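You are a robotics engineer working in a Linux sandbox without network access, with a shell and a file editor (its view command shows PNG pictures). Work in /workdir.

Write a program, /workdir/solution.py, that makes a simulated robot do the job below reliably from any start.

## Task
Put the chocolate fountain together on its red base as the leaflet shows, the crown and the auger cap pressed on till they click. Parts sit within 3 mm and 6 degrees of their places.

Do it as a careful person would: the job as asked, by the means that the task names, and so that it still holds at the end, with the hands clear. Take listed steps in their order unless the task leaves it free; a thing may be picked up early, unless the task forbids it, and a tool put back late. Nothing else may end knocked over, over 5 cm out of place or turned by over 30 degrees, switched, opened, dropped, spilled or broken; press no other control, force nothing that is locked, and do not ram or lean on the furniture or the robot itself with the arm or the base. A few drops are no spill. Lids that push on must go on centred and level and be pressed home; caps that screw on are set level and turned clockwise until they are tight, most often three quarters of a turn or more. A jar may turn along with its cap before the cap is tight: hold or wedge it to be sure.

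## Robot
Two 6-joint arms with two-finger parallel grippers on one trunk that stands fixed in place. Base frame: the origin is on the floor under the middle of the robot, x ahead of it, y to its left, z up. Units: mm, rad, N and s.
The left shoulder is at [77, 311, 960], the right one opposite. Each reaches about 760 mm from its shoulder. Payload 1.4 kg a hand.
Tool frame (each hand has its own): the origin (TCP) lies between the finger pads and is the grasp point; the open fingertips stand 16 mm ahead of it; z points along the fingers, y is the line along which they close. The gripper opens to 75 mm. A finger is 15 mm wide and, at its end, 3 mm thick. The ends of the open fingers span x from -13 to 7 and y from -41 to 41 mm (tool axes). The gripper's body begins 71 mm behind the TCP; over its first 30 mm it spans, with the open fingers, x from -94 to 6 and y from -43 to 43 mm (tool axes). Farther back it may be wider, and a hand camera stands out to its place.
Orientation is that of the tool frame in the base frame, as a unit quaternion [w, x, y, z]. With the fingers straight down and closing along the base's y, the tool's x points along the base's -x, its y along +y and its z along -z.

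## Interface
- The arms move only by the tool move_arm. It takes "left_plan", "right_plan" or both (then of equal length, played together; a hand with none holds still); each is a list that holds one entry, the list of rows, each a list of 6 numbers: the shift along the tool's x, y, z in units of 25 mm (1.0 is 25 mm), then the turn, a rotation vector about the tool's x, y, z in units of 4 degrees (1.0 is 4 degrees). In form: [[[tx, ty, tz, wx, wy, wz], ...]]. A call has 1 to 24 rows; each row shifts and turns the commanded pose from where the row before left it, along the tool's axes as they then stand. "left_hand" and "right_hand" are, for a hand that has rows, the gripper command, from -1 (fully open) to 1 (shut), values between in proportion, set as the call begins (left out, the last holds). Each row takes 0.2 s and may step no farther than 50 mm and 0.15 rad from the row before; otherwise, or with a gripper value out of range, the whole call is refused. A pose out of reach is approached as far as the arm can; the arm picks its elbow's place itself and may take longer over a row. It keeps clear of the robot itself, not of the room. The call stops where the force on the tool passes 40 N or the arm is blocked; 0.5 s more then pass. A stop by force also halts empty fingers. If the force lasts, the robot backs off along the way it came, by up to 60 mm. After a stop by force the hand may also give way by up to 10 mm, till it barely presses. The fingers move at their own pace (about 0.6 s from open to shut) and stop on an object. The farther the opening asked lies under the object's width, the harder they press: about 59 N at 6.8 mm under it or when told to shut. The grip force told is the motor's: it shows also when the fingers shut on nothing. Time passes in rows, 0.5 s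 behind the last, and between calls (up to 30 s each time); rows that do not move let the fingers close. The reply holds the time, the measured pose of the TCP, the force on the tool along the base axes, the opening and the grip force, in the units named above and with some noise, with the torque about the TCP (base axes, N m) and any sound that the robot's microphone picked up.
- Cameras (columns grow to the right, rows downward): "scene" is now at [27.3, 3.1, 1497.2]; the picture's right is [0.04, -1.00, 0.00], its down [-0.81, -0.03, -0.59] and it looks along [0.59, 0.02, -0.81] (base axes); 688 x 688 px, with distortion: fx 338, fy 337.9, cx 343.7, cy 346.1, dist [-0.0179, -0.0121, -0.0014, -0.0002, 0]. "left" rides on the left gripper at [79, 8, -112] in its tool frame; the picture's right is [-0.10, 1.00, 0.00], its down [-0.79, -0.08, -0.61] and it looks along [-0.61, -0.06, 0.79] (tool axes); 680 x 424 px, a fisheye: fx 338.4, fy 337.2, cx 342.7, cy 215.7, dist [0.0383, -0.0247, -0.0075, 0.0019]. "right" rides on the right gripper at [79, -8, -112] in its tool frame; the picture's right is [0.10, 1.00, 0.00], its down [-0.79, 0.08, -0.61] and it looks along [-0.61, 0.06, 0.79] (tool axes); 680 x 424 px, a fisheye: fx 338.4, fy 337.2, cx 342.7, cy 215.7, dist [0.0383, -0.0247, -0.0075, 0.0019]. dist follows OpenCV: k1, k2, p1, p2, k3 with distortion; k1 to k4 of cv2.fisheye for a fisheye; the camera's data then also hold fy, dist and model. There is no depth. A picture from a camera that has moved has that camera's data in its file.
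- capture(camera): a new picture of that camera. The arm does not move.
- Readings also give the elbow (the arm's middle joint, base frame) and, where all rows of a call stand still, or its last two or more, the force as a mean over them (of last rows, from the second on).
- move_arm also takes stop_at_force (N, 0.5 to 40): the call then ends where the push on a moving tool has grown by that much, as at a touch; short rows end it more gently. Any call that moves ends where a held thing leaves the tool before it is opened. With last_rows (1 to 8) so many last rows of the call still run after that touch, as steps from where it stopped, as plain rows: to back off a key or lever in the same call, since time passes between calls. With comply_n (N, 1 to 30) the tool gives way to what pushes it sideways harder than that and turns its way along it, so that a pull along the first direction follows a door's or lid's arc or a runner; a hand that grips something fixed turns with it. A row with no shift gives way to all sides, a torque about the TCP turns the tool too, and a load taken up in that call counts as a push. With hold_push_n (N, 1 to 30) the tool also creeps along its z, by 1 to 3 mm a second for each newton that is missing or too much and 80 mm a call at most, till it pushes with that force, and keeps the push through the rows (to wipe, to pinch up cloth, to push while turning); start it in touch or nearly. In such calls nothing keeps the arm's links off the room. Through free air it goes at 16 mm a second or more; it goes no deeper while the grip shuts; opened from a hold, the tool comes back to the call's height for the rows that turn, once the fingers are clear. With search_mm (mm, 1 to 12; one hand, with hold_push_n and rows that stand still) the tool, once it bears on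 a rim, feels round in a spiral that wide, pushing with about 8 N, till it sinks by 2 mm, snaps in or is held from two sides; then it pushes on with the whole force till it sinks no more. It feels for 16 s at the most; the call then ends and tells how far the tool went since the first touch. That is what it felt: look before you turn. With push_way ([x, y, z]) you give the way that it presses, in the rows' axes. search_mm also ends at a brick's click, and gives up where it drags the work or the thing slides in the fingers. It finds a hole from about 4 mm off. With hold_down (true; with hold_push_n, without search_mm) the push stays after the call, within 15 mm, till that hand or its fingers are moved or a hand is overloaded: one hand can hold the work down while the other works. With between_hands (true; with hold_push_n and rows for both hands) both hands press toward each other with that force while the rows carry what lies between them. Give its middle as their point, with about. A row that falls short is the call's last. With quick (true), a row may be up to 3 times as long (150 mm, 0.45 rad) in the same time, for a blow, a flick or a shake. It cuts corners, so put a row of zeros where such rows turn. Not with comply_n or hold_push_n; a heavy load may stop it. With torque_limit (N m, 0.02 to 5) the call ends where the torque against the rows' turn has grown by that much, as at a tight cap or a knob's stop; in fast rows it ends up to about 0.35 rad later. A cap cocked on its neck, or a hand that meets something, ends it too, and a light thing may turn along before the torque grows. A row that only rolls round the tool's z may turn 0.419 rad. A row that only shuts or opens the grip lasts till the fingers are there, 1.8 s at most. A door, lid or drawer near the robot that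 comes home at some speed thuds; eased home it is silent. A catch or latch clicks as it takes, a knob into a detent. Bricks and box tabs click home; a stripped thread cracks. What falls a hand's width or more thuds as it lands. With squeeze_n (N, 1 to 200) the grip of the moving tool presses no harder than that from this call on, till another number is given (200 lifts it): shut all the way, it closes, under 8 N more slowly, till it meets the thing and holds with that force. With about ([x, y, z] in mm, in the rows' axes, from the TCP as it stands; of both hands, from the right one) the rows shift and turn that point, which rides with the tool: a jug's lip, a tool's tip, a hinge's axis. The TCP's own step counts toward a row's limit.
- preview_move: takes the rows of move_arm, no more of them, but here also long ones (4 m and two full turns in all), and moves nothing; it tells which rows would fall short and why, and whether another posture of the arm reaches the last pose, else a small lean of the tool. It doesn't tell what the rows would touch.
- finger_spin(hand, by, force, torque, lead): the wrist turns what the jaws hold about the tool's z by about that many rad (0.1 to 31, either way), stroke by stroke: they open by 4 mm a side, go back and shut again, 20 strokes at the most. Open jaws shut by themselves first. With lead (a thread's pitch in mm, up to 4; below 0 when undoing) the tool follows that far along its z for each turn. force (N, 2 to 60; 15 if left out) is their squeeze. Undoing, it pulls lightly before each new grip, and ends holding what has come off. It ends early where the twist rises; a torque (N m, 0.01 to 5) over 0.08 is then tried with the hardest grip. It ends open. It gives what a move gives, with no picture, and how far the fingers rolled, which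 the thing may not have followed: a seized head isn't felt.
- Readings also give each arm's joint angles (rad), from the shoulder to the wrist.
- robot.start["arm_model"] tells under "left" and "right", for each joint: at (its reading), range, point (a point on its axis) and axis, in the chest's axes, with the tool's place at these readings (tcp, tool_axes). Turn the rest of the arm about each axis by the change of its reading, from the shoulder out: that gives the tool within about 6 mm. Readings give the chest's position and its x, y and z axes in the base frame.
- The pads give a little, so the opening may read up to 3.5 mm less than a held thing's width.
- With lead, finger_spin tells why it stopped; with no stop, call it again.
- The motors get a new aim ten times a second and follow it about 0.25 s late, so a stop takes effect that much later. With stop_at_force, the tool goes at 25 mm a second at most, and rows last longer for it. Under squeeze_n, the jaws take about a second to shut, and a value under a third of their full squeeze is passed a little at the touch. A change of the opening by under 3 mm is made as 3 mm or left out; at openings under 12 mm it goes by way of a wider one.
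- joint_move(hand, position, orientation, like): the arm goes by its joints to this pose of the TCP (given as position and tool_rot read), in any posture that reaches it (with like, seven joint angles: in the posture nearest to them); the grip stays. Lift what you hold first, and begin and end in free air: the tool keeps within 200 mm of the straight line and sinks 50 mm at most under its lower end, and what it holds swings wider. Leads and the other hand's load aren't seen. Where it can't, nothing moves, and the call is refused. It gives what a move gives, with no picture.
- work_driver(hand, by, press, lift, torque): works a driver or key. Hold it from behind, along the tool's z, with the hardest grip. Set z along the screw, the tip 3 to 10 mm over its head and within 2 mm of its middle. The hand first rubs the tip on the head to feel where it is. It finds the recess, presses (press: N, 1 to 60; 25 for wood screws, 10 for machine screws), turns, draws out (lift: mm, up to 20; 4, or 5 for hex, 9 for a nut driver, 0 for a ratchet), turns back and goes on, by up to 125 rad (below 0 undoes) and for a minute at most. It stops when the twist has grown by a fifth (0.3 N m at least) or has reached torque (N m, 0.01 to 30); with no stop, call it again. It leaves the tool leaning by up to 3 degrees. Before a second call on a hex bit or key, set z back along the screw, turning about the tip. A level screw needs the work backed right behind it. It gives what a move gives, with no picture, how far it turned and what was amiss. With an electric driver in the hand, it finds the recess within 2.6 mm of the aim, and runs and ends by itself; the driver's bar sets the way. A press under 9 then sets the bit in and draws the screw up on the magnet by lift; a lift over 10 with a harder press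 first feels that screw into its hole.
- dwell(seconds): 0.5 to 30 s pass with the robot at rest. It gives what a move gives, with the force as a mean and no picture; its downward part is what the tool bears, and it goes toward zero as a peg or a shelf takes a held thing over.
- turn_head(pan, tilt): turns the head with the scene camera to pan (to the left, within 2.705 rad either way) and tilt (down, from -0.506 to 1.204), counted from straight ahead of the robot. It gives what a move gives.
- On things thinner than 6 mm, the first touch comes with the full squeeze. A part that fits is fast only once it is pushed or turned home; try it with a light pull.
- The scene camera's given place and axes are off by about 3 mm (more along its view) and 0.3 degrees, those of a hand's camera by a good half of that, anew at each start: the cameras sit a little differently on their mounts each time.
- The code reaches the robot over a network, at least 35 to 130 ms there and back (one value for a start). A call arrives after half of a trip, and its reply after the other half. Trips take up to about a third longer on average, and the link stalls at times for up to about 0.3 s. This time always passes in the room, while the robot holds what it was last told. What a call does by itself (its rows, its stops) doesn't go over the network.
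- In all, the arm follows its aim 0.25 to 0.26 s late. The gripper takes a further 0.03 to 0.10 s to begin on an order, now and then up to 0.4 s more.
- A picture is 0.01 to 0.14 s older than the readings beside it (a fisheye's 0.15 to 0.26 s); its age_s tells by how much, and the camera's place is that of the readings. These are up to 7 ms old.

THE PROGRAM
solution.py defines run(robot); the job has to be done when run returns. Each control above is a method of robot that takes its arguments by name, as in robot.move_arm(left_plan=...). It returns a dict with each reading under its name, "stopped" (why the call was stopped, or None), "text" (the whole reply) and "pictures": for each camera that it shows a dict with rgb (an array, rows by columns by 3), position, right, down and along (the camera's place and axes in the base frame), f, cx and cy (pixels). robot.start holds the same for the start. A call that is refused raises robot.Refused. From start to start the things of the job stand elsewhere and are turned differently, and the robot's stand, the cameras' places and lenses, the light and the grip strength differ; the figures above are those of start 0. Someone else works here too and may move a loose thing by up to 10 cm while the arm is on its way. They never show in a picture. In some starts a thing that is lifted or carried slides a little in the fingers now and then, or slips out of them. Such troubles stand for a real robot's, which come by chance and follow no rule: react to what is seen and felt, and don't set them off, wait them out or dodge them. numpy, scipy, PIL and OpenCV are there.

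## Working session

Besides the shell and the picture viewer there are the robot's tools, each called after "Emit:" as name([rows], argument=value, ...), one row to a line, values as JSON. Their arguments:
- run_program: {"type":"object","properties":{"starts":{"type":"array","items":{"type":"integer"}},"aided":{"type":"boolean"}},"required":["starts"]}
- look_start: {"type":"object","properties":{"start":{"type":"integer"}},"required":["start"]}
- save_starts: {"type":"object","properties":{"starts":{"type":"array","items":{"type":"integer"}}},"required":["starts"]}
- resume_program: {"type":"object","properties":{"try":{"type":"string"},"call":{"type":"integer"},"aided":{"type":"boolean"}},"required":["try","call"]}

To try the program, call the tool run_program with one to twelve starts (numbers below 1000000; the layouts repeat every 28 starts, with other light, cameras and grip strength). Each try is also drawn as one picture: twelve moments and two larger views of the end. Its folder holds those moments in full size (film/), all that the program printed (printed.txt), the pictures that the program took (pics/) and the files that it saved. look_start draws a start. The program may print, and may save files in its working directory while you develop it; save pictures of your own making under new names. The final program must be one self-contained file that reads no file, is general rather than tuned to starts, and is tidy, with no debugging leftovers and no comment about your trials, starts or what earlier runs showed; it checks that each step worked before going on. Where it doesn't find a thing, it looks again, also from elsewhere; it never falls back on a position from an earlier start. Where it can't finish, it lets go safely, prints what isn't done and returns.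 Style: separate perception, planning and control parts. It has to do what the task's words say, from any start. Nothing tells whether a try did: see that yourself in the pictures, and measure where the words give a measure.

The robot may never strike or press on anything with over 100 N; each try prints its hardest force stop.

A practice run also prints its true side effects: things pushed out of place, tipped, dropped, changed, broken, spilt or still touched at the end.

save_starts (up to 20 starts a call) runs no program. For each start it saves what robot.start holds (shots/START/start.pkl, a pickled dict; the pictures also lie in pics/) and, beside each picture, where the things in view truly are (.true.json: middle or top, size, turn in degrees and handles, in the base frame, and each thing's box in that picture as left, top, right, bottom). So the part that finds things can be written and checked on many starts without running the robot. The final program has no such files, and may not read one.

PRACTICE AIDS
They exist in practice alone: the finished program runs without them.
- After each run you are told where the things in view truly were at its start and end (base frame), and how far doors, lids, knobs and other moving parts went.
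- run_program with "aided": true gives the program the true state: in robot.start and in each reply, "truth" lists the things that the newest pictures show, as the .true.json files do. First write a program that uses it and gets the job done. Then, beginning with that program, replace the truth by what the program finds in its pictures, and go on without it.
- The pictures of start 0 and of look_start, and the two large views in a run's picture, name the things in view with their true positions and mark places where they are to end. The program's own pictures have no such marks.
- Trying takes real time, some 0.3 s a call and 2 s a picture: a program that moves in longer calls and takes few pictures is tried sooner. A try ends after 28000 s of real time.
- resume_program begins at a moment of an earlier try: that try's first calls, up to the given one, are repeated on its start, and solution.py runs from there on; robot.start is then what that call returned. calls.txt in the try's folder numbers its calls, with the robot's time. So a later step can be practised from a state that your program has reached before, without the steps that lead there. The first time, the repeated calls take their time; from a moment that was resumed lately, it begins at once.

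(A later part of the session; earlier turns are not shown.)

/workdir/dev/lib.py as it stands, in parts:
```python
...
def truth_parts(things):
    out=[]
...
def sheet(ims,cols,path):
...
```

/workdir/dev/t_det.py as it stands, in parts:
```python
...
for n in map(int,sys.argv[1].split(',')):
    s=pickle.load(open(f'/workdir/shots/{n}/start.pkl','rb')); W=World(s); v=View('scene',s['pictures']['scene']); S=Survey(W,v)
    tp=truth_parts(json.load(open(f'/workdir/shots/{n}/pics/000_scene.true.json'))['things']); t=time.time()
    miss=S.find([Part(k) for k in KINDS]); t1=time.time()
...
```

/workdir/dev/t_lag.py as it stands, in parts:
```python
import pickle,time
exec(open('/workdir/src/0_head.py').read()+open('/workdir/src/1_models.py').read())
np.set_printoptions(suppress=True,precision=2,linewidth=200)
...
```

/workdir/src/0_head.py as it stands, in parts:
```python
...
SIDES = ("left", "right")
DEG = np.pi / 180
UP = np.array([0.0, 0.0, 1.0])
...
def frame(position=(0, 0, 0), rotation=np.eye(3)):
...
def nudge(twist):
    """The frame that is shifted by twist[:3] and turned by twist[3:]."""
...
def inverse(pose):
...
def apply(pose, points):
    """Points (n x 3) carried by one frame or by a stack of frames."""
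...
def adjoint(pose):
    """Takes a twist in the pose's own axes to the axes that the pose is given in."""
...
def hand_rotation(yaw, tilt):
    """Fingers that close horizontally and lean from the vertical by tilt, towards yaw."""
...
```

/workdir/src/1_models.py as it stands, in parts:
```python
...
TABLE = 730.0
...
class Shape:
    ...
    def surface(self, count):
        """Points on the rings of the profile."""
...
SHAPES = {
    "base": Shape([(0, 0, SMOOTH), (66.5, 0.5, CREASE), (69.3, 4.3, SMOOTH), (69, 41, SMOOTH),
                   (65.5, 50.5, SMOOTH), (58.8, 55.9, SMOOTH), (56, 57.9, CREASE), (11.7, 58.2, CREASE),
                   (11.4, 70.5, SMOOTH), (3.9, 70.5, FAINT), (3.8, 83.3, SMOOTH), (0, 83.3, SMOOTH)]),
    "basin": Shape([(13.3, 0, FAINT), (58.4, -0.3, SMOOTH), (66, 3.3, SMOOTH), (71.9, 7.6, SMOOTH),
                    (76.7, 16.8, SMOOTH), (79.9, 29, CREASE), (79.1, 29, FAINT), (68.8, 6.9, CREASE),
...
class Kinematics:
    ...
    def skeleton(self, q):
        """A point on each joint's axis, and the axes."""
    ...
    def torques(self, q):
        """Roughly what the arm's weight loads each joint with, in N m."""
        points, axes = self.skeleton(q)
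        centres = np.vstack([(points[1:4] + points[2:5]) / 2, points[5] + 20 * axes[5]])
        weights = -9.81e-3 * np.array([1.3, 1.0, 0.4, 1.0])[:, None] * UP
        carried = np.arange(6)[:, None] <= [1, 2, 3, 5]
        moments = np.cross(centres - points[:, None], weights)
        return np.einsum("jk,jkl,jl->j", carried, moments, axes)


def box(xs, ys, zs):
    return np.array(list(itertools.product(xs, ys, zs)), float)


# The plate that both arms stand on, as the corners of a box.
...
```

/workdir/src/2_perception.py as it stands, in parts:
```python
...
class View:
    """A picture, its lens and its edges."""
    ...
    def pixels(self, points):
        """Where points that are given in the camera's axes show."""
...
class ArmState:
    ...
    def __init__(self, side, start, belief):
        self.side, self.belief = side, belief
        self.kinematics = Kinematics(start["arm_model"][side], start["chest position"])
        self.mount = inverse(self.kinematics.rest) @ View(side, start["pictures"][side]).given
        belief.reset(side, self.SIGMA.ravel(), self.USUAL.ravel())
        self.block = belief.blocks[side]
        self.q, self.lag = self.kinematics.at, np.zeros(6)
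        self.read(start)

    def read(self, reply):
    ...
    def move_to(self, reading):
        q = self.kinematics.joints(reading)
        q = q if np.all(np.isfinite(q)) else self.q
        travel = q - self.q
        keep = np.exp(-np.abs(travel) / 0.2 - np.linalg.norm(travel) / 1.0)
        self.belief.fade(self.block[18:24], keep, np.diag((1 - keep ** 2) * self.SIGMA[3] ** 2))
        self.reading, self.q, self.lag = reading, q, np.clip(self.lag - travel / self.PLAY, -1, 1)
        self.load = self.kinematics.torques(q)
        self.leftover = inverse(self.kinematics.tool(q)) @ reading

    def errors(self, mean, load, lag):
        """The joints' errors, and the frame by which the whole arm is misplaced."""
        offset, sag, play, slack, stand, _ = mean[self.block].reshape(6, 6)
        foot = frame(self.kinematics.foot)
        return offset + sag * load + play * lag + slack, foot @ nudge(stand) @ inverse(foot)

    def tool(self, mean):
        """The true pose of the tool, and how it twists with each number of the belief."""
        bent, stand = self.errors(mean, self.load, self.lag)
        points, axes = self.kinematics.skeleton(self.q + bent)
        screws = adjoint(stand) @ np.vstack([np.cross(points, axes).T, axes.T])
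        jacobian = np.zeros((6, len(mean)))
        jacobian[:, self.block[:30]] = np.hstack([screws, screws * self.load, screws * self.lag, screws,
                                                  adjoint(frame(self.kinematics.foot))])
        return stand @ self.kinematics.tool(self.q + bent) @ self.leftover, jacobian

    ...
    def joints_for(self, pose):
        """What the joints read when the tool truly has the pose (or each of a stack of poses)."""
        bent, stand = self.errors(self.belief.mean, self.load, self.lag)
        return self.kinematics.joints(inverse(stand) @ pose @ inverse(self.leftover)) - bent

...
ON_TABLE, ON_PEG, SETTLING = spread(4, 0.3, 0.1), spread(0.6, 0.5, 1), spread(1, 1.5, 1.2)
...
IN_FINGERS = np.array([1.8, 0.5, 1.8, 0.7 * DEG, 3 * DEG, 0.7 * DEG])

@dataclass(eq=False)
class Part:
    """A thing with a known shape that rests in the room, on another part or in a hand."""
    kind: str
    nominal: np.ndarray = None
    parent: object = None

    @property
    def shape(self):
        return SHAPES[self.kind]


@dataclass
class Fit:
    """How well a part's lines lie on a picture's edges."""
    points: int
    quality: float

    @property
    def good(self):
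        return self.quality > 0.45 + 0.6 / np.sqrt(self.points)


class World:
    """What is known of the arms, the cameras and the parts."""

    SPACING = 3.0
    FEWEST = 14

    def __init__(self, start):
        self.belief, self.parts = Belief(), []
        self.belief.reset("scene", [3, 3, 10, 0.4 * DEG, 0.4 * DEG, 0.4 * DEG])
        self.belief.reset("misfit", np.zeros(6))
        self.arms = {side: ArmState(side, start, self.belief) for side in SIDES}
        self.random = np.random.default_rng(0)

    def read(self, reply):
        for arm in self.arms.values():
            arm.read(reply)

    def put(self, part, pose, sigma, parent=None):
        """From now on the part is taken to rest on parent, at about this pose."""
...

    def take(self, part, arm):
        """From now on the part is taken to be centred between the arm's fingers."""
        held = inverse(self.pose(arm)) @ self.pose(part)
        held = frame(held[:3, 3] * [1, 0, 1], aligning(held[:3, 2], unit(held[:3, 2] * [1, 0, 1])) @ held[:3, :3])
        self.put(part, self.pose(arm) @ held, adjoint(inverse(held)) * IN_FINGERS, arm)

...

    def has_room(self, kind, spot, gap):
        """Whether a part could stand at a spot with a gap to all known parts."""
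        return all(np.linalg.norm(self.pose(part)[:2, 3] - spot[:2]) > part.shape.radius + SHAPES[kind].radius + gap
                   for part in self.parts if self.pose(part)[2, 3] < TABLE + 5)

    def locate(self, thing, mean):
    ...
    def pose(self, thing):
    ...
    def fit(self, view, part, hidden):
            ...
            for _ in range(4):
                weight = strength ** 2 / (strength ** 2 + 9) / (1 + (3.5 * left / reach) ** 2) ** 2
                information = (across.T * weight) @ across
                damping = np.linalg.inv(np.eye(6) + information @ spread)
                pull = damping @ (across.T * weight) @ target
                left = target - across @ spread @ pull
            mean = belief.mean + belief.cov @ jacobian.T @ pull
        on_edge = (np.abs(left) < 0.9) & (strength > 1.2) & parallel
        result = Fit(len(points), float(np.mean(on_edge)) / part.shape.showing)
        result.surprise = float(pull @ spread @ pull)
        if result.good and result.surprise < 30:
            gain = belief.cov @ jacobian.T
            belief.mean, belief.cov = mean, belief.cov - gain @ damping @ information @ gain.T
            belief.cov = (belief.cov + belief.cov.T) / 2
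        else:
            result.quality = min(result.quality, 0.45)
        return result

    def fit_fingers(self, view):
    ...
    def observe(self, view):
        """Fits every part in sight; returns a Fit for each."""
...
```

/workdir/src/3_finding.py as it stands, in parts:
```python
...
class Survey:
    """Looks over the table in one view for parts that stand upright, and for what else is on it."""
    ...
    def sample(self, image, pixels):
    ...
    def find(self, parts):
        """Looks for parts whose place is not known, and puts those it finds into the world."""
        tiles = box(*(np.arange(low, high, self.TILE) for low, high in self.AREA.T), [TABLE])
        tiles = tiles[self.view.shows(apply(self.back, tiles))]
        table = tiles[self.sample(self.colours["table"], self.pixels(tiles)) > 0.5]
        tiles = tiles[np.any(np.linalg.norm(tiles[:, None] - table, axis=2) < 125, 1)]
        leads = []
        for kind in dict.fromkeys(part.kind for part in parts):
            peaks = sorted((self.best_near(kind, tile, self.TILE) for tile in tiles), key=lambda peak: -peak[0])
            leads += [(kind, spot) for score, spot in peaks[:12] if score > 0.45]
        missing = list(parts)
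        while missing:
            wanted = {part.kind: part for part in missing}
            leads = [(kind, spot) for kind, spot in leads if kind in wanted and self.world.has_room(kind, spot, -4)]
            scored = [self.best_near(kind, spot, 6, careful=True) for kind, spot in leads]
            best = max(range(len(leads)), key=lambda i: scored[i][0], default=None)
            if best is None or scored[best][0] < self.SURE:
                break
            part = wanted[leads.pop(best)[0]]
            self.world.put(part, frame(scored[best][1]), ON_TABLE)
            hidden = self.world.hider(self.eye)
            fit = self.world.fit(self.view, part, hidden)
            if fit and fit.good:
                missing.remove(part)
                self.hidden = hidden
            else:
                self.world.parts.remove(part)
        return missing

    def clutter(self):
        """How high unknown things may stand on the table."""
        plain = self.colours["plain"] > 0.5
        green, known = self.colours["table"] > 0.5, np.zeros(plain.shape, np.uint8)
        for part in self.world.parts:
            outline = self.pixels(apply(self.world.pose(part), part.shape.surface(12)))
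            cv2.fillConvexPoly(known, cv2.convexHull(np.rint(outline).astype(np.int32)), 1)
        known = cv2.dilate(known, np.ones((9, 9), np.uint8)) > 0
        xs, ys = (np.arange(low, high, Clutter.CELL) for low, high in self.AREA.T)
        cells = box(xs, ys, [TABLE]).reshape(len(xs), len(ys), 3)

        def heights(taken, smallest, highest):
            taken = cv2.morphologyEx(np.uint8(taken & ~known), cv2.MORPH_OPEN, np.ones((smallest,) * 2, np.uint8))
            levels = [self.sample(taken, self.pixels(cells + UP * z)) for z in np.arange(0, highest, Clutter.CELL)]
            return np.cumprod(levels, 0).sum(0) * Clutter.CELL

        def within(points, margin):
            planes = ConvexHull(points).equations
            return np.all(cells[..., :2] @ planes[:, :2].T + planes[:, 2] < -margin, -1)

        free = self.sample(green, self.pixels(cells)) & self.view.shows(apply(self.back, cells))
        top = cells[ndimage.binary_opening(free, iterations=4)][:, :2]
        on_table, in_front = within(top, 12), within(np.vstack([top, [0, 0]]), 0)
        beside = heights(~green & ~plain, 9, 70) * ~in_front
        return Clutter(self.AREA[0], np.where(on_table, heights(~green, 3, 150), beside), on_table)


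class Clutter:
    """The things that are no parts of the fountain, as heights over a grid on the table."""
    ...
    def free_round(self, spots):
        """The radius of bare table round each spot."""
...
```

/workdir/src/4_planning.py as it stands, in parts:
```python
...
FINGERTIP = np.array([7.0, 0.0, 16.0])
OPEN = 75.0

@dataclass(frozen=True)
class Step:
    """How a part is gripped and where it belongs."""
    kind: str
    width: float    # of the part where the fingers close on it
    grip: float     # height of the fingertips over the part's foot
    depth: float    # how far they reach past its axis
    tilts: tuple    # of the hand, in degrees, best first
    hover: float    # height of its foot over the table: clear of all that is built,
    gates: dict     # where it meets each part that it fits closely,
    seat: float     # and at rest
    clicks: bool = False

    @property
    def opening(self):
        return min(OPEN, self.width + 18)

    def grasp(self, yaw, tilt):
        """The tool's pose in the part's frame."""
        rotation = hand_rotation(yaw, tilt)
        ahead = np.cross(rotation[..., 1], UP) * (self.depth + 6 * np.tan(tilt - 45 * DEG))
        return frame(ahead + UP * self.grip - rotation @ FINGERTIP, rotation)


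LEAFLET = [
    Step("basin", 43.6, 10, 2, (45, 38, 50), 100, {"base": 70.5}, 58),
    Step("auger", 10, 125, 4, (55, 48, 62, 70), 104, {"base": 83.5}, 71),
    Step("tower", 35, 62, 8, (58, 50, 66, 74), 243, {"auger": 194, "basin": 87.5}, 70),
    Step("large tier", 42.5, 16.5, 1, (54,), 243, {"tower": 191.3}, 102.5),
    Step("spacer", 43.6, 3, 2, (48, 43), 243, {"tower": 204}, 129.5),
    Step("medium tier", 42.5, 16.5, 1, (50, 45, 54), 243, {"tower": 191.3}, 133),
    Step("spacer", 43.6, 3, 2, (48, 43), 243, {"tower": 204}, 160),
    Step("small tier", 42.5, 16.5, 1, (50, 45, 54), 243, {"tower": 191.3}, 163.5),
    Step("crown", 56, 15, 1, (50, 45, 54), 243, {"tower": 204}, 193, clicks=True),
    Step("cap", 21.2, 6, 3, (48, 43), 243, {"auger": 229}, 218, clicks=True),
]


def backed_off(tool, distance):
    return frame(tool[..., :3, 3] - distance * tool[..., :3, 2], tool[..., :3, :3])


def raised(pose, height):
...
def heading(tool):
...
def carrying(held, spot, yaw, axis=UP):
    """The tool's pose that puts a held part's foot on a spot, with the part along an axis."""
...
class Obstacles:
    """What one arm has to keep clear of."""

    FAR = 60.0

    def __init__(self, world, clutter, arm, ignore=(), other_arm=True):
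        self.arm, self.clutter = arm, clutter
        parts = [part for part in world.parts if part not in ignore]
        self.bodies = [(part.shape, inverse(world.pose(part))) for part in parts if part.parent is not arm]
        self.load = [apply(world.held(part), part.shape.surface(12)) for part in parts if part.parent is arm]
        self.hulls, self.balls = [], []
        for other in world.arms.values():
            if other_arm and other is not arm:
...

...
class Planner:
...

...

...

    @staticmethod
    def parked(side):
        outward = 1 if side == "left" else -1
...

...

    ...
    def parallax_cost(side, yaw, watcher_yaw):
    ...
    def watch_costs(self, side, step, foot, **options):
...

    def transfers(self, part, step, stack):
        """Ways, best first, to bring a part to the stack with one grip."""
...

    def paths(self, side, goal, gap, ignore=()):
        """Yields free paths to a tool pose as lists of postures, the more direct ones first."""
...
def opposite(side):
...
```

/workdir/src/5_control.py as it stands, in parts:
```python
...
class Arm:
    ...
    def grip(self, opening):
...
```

```bash
cd /workdir; cp -r src /tmp/src_011; grep -E "sunk|STACK" runs/011_start0/trace.txt | tail -1 | cut -c1-400; grep -B1 "sunk" runs/011_start0/trace.txt | grep "h=" | cut -c1-30
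python3 - <<'E'
s=open('src/1_models.py').read()
s=s.replace('''        return np.einsum("jk,jkl,jl->j", carried, moments, axes)
''','''        return np.einsum("jk,jkl,jl->j", carried, moments, axes)

    def levers(self, q):
        """What each joint is loaded with by a newton that pushes the tool up, in N m."""
        points, axes = self.skeleton(q)
        return np.sum(np.cross(self.tool(q)[:3, 3] - points, UP) * axes, 1) / 1000
''')
open('src/1_models.py','w').write(s)

s=open('src/2_perception.py').read()
s=s.replace('''        self.q, self.lag = self.kinematics.at, np.zeros(6)
''','''        self.q, self.lag = self.kinematics.at, np.zeros(6)
        self.push = 0.0     # with which the tool bears down on something, in N
''')
s=s.replace('''        self.load = self.kinematics.torques(q)
        self.leftover = inverse(self.kinematics.tool(q)) @ reading

    def errors(self, mean, load, lag):
        """The joints' errors, and the frame by which the whole arm is misplaced."""
        offset, sag, play, slack, stand, _ = mean[self.block].reshape(6, 6)
        foot = frame(self.kinematics.foot)
        return offset + sag * load + play * lag + slack, foot @ nudge(stand) @ inverse(foot)
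''','''        self.weight, self.levers = self.kinematics.torques(q), self.kinematics.levers(q)
        self.leftover = inverse(self.kinematics.tool(q)) @ reading

    @property
    def load(self):
        return self.weight + self.push * self.levers

    def errors(self, mean):
        """The joints' errors, and the frame by which the whole arm is misplaced."""
        offset, sag, play, slack, stand, _ = mean[self.block].reshape(6, 6)
        foot = frame(self.kinematics.foot)
        return offset + sag * self.load + play * self.lag + slack, foot @ nudge(stand) @ inverse(foot)
''')
s=s.replace('self.errors(mean, self.load, self.lag)','self.errors(mean)').replace('self.errors(self.belief.mean, self.load, self.lag)','self.errors(self.belief.mean)')
s=s.replace('''    """How well a part's lines lie on a picture's edges."""
    points: int
    quality: float

    @property
    def good(self):
        return self.quality > 0.45 + 0.6 / np.sqrt(self.points)
''','''    """How well a part's lines lie on a picture's edges, and how unlikely that place was."""
    points: int
    quality: float
    surprise: float

    @property
    def good(self):
        return self.quality > 0.45 + 0.6 / np.sqrt(self.points) and self.surprise < 30
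''')
s=s.replace('''        result = Fit(len(points), float(np.mean(on_edge)) / part.shape.showing)
        result.surprise = float(pull @ spread @ pull)
        if result.good and result.surprise < 30:
''','''        result = Fit(len(points), np.mean(on_edge) / part.shape.showing, pull @ spread @ pull)
        if result.good:
''')
s=s.replace('''        else:
            result.quality = min(result.quality, 0.45)
''','')
s=s.replace('''    def take(self, part, arm):
        """From now on the part is taken to be centred between the arm's fingers."""
''','''    def forget(self, part):
        """The part's place is no longer known, nor that of what rests on it."""
        for other in self.carried(part):
            self.forget(other)
        self.parts.remove(part)

    def carried(self, carrier):
        return [part for part in self.parts if part.parent is carrier]

    def take(self, part, arm, doubt=1):
        """From now on the part is taken to be centred between the arm's fingers."""
''')
s=s.replace("adjoint(inverse(held)) * IN_FINGERS, arm)","adjoint(inverse(held)) * IN_FINGERS * doubt, arm)")
s=s.replace('''    def has_room(self, kind, spot, gap):
        """Whether a part could stand at a spot with a gap to all known parts."""
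        return all(np.linalg.norm(self.pose(part)[:2, 3] - spot[:2]) > part.shape.radius + SHAPES[kind].radius + gap
                   for part in self.parts if self.pose(part)[2, 3] < TABLE + 5)
''','''    def room(self, spots):
        """How far each spot on the table is from the nearest part that stands on it."""
        return np.min([np.linalg.norm(self.pose(part)[:2, 3] - spots[..., :2], axis=-1) - part.shape.radius
                       for part in self.carried(None)] + [np.full(spots.shape[:-1], np.inf)], 0)
''')
open('src/2_perception.py','w').write(s)

s=open('src/3_finding.py').read()
s=s.replace("leads = [(kind, spot) for kind, spot in leads if kind in wanted and self.world.has_room(kind, spot, -4)]",
"leads = [(kind, spot) for kind, spot in leads\n                     if kind in wanted and self.world.room(spot) > SHAPES[kind].radius - 4]")
s=s.replace("self.world.parts.remove(part)","self.world.forget(part)")
s=s.replace('''    def clutter(self):
        """How high unknown things may stand on the table."""''','''    def clutter(self, earlier=None):
        """How high unknown things may stand on the table; behind parts, what an earlier look showed."""''')
s=s.replace('''        return Clutter(self.AREA[0], np.where(on_table, heights(~green, 3, 150), beside), on_table)
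''','''        result = np.where(on_table, heights(~green, 3, 150), beside)
        if earlier:
            result = np.where(self.sample(known, self.pixels(cells)), earlier.heights, result)
        return Clutter(self.AREA[0], result, on_table)
''')
open('src/3_finding.py','w').write(s)

s=open('src/4_planning.py').read()
a=s.index('@dataclass(frozen=True)'); b=s.index('def backed_off')
s=s[:a]+'''@dataclass(frozen=True)
class Step:
    """How a part is gripped and where it belongs."""
    kind: str
    width: float    # of the part where the fingers close on it
    grip: float     # height of the fingertips over the part's foot
    depth: float    # how far they reach past its axis
    tilts: tuple    # of the hand, in degrees, best first
    hover: float    # height of its foot over the table: clear of all that is built,
    gates: dict     # where it meets each part that it fits closely,
    seat: float     # and at rest
    clicks: bool = False

    @property
    def opening(self):
        return min(OPEN, self.width + 18)

    def grasp(self, yaw, tilt):
        """The tool's pose in the part's frame; a steep hand takes a tall part higher up."""
        rotation = hand_rotation(yaw, tilt)
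        ahead = np.cross(rotation[..., 1], UP) * (self.depth + 6 * np.tan(tilt - 45 * DEG))
        height = self.grip if tilt > 47 * DEG else max(self.grip, SHAPES[self.kind].height - 35)
        return frame(ahead + UP * height - rotation @ FINGERTIP, rotation)


LEAFLET = [
    Step("basin", 43.6, 10, 2, (45, 38, 50), 100, {"base": 70.5}, 58),
    Step("auger", 10, 125, 4, (55, 48, 62, 70), 104, {"base": 83.5}, 72),
    Step("tower", 35, 62, 8, (58, 50, 66, 74), 245, {"auger": 194, "basin": 87.5}, 72),
    Step("large tier", 42.5, 16.5, 1, (54,), 245, {"tower": 192.8}, 105),
    Step("spacer", 43.6, 3, 2, (48, 43), 245, {"tower": 205.5}, 132.5),
    Step("medium tier", 42.5, 16.5, 1, (50, 45, 54), 245, {"tower": 192.8}, 136),
    Step("spacer", 43.6, 3, 2, (48, 43), 245, {"tower": 205.5}, 163.5),
    Step("small tier", 42.5, 16.5, 1, (50, 45, 54), 245, {"tower": 192.8}, 167.5),
    Step("crown", 56, 15, 1, (50, 45, 54), 245, {"tower": 205.5}, 195.5, clicks=True),
    Step("cap", 21.2, 6, 3, (48, 43), 245, {"auger": 229.5}, 218, clicks=True),
]


'''+s[b:]
s=s.replace('''    """What one arm has to keep clear of."""

    FAR = 60.0

    def __init__(self, world, clutter, arm, ignore=(), other_arm=True):
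        self.arm, self.clutter = arm, clutter
        parts = [part for part in world.parts if part not in ignore]
        self.bodies = [(part.shape, inverse(world.pose(part))) for part in parts if part.parent is not arm]
        self.load = [apply(world.held(part), part.shape.surface(12)) for part in parts if part.parent is arm]
''','''    """What one arm has to keep clear of, now or once some parts have moved to other poses."""

    FAR = 60.0

    def __init__(self, world, clutter, arm, ignore=(), moved=None, other_arm=True):
        self.arm, self.clutter = arm, clutter
        poses = {part: world.pose(part) for part in world.parts if part.parent is not arm} | (moved or {})
        self.bodies = [(part.shape, inverse(pose)) for part, pose in poses.items() if part not in ignore]
        self.load = [apply(world.held(part), part.shape.surface(12))
                     for part in world.carried(arm) if part not in ignore]
''')
a=s.index('@dataclass\nclass Transfer'); b=s.index('    @staticmethod\n    def parallax_cost')
s=s[:a]+'''@dataclass
class Transfer:
    """Which hand takes a part and how, and where on the table it sets it down if not on the stack."""
    cost: float
    part: Part
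    step: Step
    side: str
    tilt: float
    yaw: float
    stopover: np.ndarray = None


class Planner:
    """Chooses grips, viewpoints and paths."""

    YAWS = np.arange(-150, 151, 6) * DEG
    STEEP = (40, 28, 14, 0)
    APPROACH = 45

    def __init__(self, world):
        self.world, self.clutter = world, None

    def obstacles(self, side, **options):
        return Obstacles(self.world, self.clutter, self.world.arms[side], **options)

    @staticmethod
    def parked(side):
        outward = 1 if side == "left" else -1
        return frame([320, 450 * outward, 1010], hand_rotation(-10 * DEG * outward, 22 * DEG))

    def before(self, grasp):
        """Where the hand waits before it goes in for a grasp."""
        return raised(backed_off(grasp, self.APPROACH), 10)

    def grasp_costs(self, side, part, step, grasps, moved=None):
        """What it costs to reach for a part with each of some tool poses."""
        beneath = [part.parent, *self.world.carried(part.parent)] if isinstance(part.parent, Part) else []
        return self.obstacles(side, ignore=[part, *beneath], moved=moved, other_arm=False).cost(
            np.stack([self.before(grasps), grasps, raised(grasps, self.APPROACH)], 1), step.opening)

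    def place_costs(self, side, part, step, stack, held):
        """For each yaw, what it costs to lower a held part on to the stack and to watch that."""
        foot = self.world.pose(stack[0])[:3, 3]
        seated = carrying(held, foot + UP * step.seat, self.YAWS)
        tools = np.stack([raised(seated, step.hover - step.seat + 5), seated, backed_off(seated, 60)], 1)
        own = self.obstacles(side, ignore=[part, *stack], other_arm=False).cost(tools, step.opening)
        views, costs = self.watch_costs(opposite(side), step, foot, ignore=[part], other_arm=False)
        return own + np.minimum((costs + self.parallax_cost(side, self.YAWS[:, None], heading(views))).min(1), 12)

'''+s[b:]
a=s.index('    def transfers('); b=s.index('    def paths(')
s=s[:a]+'''    def grips(self, part, step, tilts, moved=None):
        """Yields, for each hand and tilt, the best way there is to take a part."""
        for side, (rank, tilt) in itertools.product(SIDES, enumerate(np.multiply(tilts, DEG))):
            costs = self.grasp_costs(side, part, step, self.world.pose(part) @ step.grasp(self.YAWS, tilt), moved)
            if np.isfinite(costs).any():
                yield Transfer(costs.min() + 0.4 * rank, part, step, side, tilt, self.YAWS[costs.argmin()])

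    def transfers(self, part, step, stack):
        """Ways to bring a part to the stack with one grip."""
        options = list(self.grips(part, step, step.tilts))
        for option in options:
            held = inverse(step.grasp(0, option.tilt))
            option.cost += self.place_costs(option.side, part, step, stack, held).min()
        return [option for option in options if option.cost < np.inf]

    def handy_spots(self, part, step, stack, moved=None):
        """Free spots on the table, and what it will cost to take a part from each to the stack."""
        spots = box(np.arange(280, 640, 24), np.arange(-400, 401, 24), [TABLE])
        foot = self.world.pose(stack[0])[:3, 3]
        room = np.minimum(self.clutter.free_round(spots), self.world.room(spots))
        room = np.minimum(room, np.linalg.norm(spots - foot, axis=1) - SHAPES["basin"].radius) - part.shape.radius
        order = np.argsort(-np.minimum(room, 45) + 0.03 * np.linalg.norm(spots - [400, 0, TABLE], axis=1))[:40]
        spots, room = spots[order[room[order] > 8]], room[order[room[order] > 8]]
        tilt, costs = step.tilts[0] * DEG, np.full(len(spots), np.inf)
        for side in SIDES if len(spots) else ():
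            onward = self.place_costs(side, part, step, stack, inverse(step.grasp(0, tilt))).min()
            takes = [self.grasp_costs(side, part, step, frame(spot) @ step.grasp(self.YAWS[::2], tilt), moved).min()
                     for spot in spots]
            costs = np.minimum(costs, np.add(takes, onward))
        return spots, costs + 3 * (1 - room / 30).clip(0) ** 2

    def set_down(self, side, part, step, held, spots, costs):
        """The best of the spots for a held part: its cost, and the tool's pose there."""
        best = np.inf, None
        for i in np.argsort(costs):
            if costs[i] >= best[0]:
                break
            tools = carrying(held, spots[i], self.YAWS)
            total = costs[i] + self.grasp_costs(side, part, step, tools)
            if total.min() < best[0]:
                best = total.min(), tools[total.argmin()]
        return best

    def relays(self, part, step, stack, moved=None):
        """Ways to move a part to a spot from which one grip brings it to the stack."""
        options = list(self.grips(part, step, step.tilts[:1] + self.STEEP))
        spots, costs = self.handy_spots(part, step, stack, moved) if options else (None, None)
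        for option in options:
            held = inverse(step.grasp(0, option.tilt))
            cost, tool = self.set_down(option.side, part, step, held, spots, costs)
            option.cost += cost + 2
            option.stopover = None if tool is None else (tool @ held)[:3, 3]
        return [option for option in options if option.cost < np.inf]

    def next_transfers(self, loose, stack):
        """What to carry next, best first: a part that the stack would shut in, or else the next part."""
        steps, base, moved = LEAFLET[len(stack) - 1:], self.world.pose(stack[0]), {}
        for part, step in zip(loose, steps):
            if moved and not any(self.grips(part, step, step.tilts + self.STEEP, moved)):
                if options := self.relays(part, step, stack, moved):
                    return cheapest(options)
            moved[part] = raised(base, step.seat)
        parts = [part for part in loose if part.kind == steps[0].kind]
        options = cheapest(option for part in parts for option in self.transfers(part, steps[0], stack))
        if not options or options[0].cost > 5:
            options += [option for part in parts for option in self.relays(part, steps[0], stack)]
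        return cheapest(options)

'''+s[b:]
s+='''

def cheapest(options):
    return sorted(options, key=lambda option: option.cost)
'''
open('src/4_planning.py','w').write(s)
E
cat > dev/t_plan.py <<'E'
from lib import *
for n in map(int,sys.argv[1].split(',')):
    s=pickle.load(open(f'/workdir/shots/{n}/start.pkl','rb')); W=World(s); v=View('scene',s['pictures']['scene'])
    tp=truth_parts(json.load(open(f'/workdir/shots/{n}/pics/000_scene.true.json'))['things'])
    for k,p in tp: W.put(Part(k),frame(p),ON_TABLE)
    for p in W.parts:
        if p.kind=='auger': p_st=[q for q in W.parts if q.kind=='stand'][0]; W.put(p,W.pose(p),ON_TABLE,p_st)
    W.observe(v)
    P=Planner(W); P.clutter=Survey(W,v).clutter()
    kinds=[p.kind for p in W.parts]
    if 'base' not in kinds: print(n,'no base'); continue
    base=[p for p in W.parts if p.kind=='base'][0]; stack=[base]; out=[]; t=time.time(); foot=W.pose(base)[:3,3]
    loose=[]
    for st in LEAFLET:
        c=[p for p in W.parts if p.kind==st.kind and p not in loose]
        if not c: c=[Part(st.kind)]; W.put(c[0],frame([400,0,-3000]),ON_TABLE,base); out.append('(%s unseen)'%st.kind)
        loose.append(c[0])
    for it in range(16):
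        if not loose: break
        st=LEAFLET[len(stack)-1]
        o=P.next_transfers(loose,stack) if W.pose(loose[0])[2,3]>0 else []
        if o and o[0].stopover is not None:
            out.append('RELAY %s %s->%s %s%d %.1f'%(o[0].part.kind,W.pose(o[0].part)[:2,3].round(),o[0].stopover[:2].round(),o[0].side[0],round(o[0].tilt/DEG),o[0].cost)); W.put(o[0].part,frame(o[0].stopover),ON_TABLE); continue
        part=o[0].part if o else loose[0]
        if not o or o[0].cost>1.5: out.append('%s:%s'%(st.kind[:3],'%s%d %.1f'%(o[0].side[0],round(o[0].tilt/DEG),o[0].cost) if o else 'NONE%s'%W.pose(part)[:2,3].round()))
        i=loose.index(part); loose[i]=loose[0]; loose.pop(0)
        W.put(part,frame(foot+UP*st.seat),ON_TABLE,base); stack.append(part)
    print(n,foot[:2].round(),'%.0fs'%(time.time()-t),' | '.join(out),flush=True)
E
cd dev; export OMP_NUM_THREADS=1 OPENBLAS_NUM_THREADS=1; timeout 550 python3 t_plan.py 0,1,2,3,4,5,6,7,8,9,10,11,12,13 > /tmp/p1.txt 2>&1 & timeout 550 python3 t_plan.py 14,15,16,17,18,19,20,21,22,23,24,25,26,27 > /tmp/p2.txt 2>&1; wait; cat /tmp/p1.txt /tmp/p2.txt
```

```text
[801] STACK base [581.2  62.5 729.9] | bsn [ 0.2  0.7 57.9] 1.3 | aug [-0.4  0.3 73. ] 0.1 | tow [-0.8  1.3 73.1] 0.5 | lar [ -0.4   0.7 169.4] 1.1 | spa [ -0.5   0.5 133.4] 0.5 | med [ -1.4   0.6 137.7] 0.3 | spa [ -2.8   1.  163.8] 0.2 | sml [ -0.   -0.  168.5] 0.7 | cro [ -1.    1.9 196.7] 0.6 | cap [-12.    5.8 216.1] 3.2
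[86] h=59.1 off 1.0,-1.0 ln -0
[151] h=72.1 off 0.8,-1.4 ln -
[243] h=72.7 off 3.1,-1.2 ln -
[302] h=167.6 off 0.7,-0.2 ln 
[376] h=133.8 off 1.4,-1.9 ln 
[450] h=140.4 off 2.3,-2.1 ln 
[524] h=166.0 off 2.6,-2.2 ln 
[592] h=169.0 off 0.8,-1.0 ln 
[687] h=194.9 off 1.8,-1.1 ln 
[788] h=215.8 off 0.3,-1.3 ln 
0 [583.  61.] 4s 
1 [502.  25.] 5s bas:l38 2.2 | tow:r58 1.8 | med:l45 2.7 | cap:NONE[617. -19.]
2 [520.  84.] 4s bas:l38 2.0 | lar:r54 1.6 | spa:r48 2.7 | sma:l45 2.9
3 [520.  85.] 5s 
4 [487. -75.] 5s tow:r58 3.4
5 [559.  71.] 4s bas:l38 2.2 | lar:r54 4.9
6 [577. -71.] 4s 
7 [547. 128.] 4s lar:l54 3.6
8 [530.  85.] 4s bas:l38 2.9
9 [487.  82.] 5s 
10 [544. -17.] 4s bas:l45 2.0 | lar:r54 2.0
11 [530. -15.] 8s bas:l38 2.5 | RELAY large tier [365. 182.]->[400. -88.] l40 5.5 | spa:NONE[334.  43.] | cap:NONE[ 654. -261.]
12 [544. -18.] 6s tow:r58 4.1 | med:l50 2.7 | sma:r45 4.8 | cap:NONE[ 572. -316.]
13 [446.  32.] 5s tow:l58 2.9 | spa:r43 2.1 | spa:r48 3.1
14 [520.  91.] 4s 
15 [539. -14.] 8s bas:l38 3.2 | tow:r58 1.6 | RELAY large tier [336. 177.]->[472. 200.] l28 4.3 | spa:r43 1.8 | spa:NONE[345.  28.]
16 [555.  85.] 5s bas:l45 1.6 | tow:r58 2.1 | med:l45 3.6 | cap:NONE[620. -87.]
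17 [428.  44.] 11s lar:r54 4.5 | sma:NONE[ 204. -211.] | cap:NONE[209. 102.]
18 [441.  64.] 7s med:l45 2.1 | cap:NONE[549.  31.]
19 [494.  43.] 5s cap:r48 2.0
20 [413.  44.] 12s spa:NONE[219.   5.] | cro:NONE[ 188. -110.]
21 [398.  39.] 10s bas:l38 2.5 | RELAY large tier [236. 188.]->[400. 272.] l28 7.8 | spa:NONE[228. 301.] | cro:NONE[275.  44.] | cap:l48 1.5
22 [417.  43.] 6s lar:r54 3.7 | spa:l48 1.5 | spa:l48 3.0 | sma:r45 2.4 | cap:NONE[558.  73.]
23 [458.  78.] 6s cap:NONE[ 575. -191.]
24 [440. -17.] 11s RELAY spacer [327.  39.]->[ 352. -184.] r48 9.8 | RELAY tower [ 445. -314.]->[328. 248.] r40 3.2 | RELAY large tier [276. 157.]->[448. 224.] l14 6.1 | cap:NONE[ 489. -247.]
25 [494. -18.] 4s cap:r48 4.2
26 [503. -19.] 6s bas:l38 2.9 | RELAY large tier [301. 168.]->[496. 176.] l40 4.1 | spa:r48 2.3 | cap:NONE[ 644. -289.]
27 [458.  83.] 4s 
```

```bash
cd /workdir/dev; cat > t_clut.py <<'E'
from lib import *
ims=[]
for n in map(int,sys.argv[1].split(',')):
    s=pickle.load(open(f'/workdir/shots/{n}/start.pkl','rb')); W=World(s); v=View('scene',s['pictures']['scene'])
    tp=truth_parts(json.load(open(f'/workdir/shots/{n}/pics/000_scene.true.json'))['things'])
    for k,p in tp: W.put(Part(k),frame(p),ON_TABLE)
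    W.observe(v); C=Survey(W,v).clutter()
    h=cv2.applyColorMap(np.clip(C.heights*1.6,0,255).astype(np.uint8),cv2.COLORMAP_TURBO); h[(C.inland>0)]=(60,110,60)
    h=cv2.resize(h,None,fx=3,fy=3,interpolation=cv2.INTER_NEAREST)
    for k,q in tp: cv2.circle(h,(int((q[1]+620)/2+1),int((q[0]-130)/2+1)),int(SHAPES[k].radius/2),(255,255,255) if k!='cap' else (255,0,255),1)
    ims+=[cv2.resize(v.rgb[200:500,60:630,::-1].astype(np.uint8),None,fx=1.2,fy=1.2),h[::-1,::-1]]
sheet(ims,2,'a.png')
E
python3 t_clut.py 1,11,17,23
```

```text
(no output)
```

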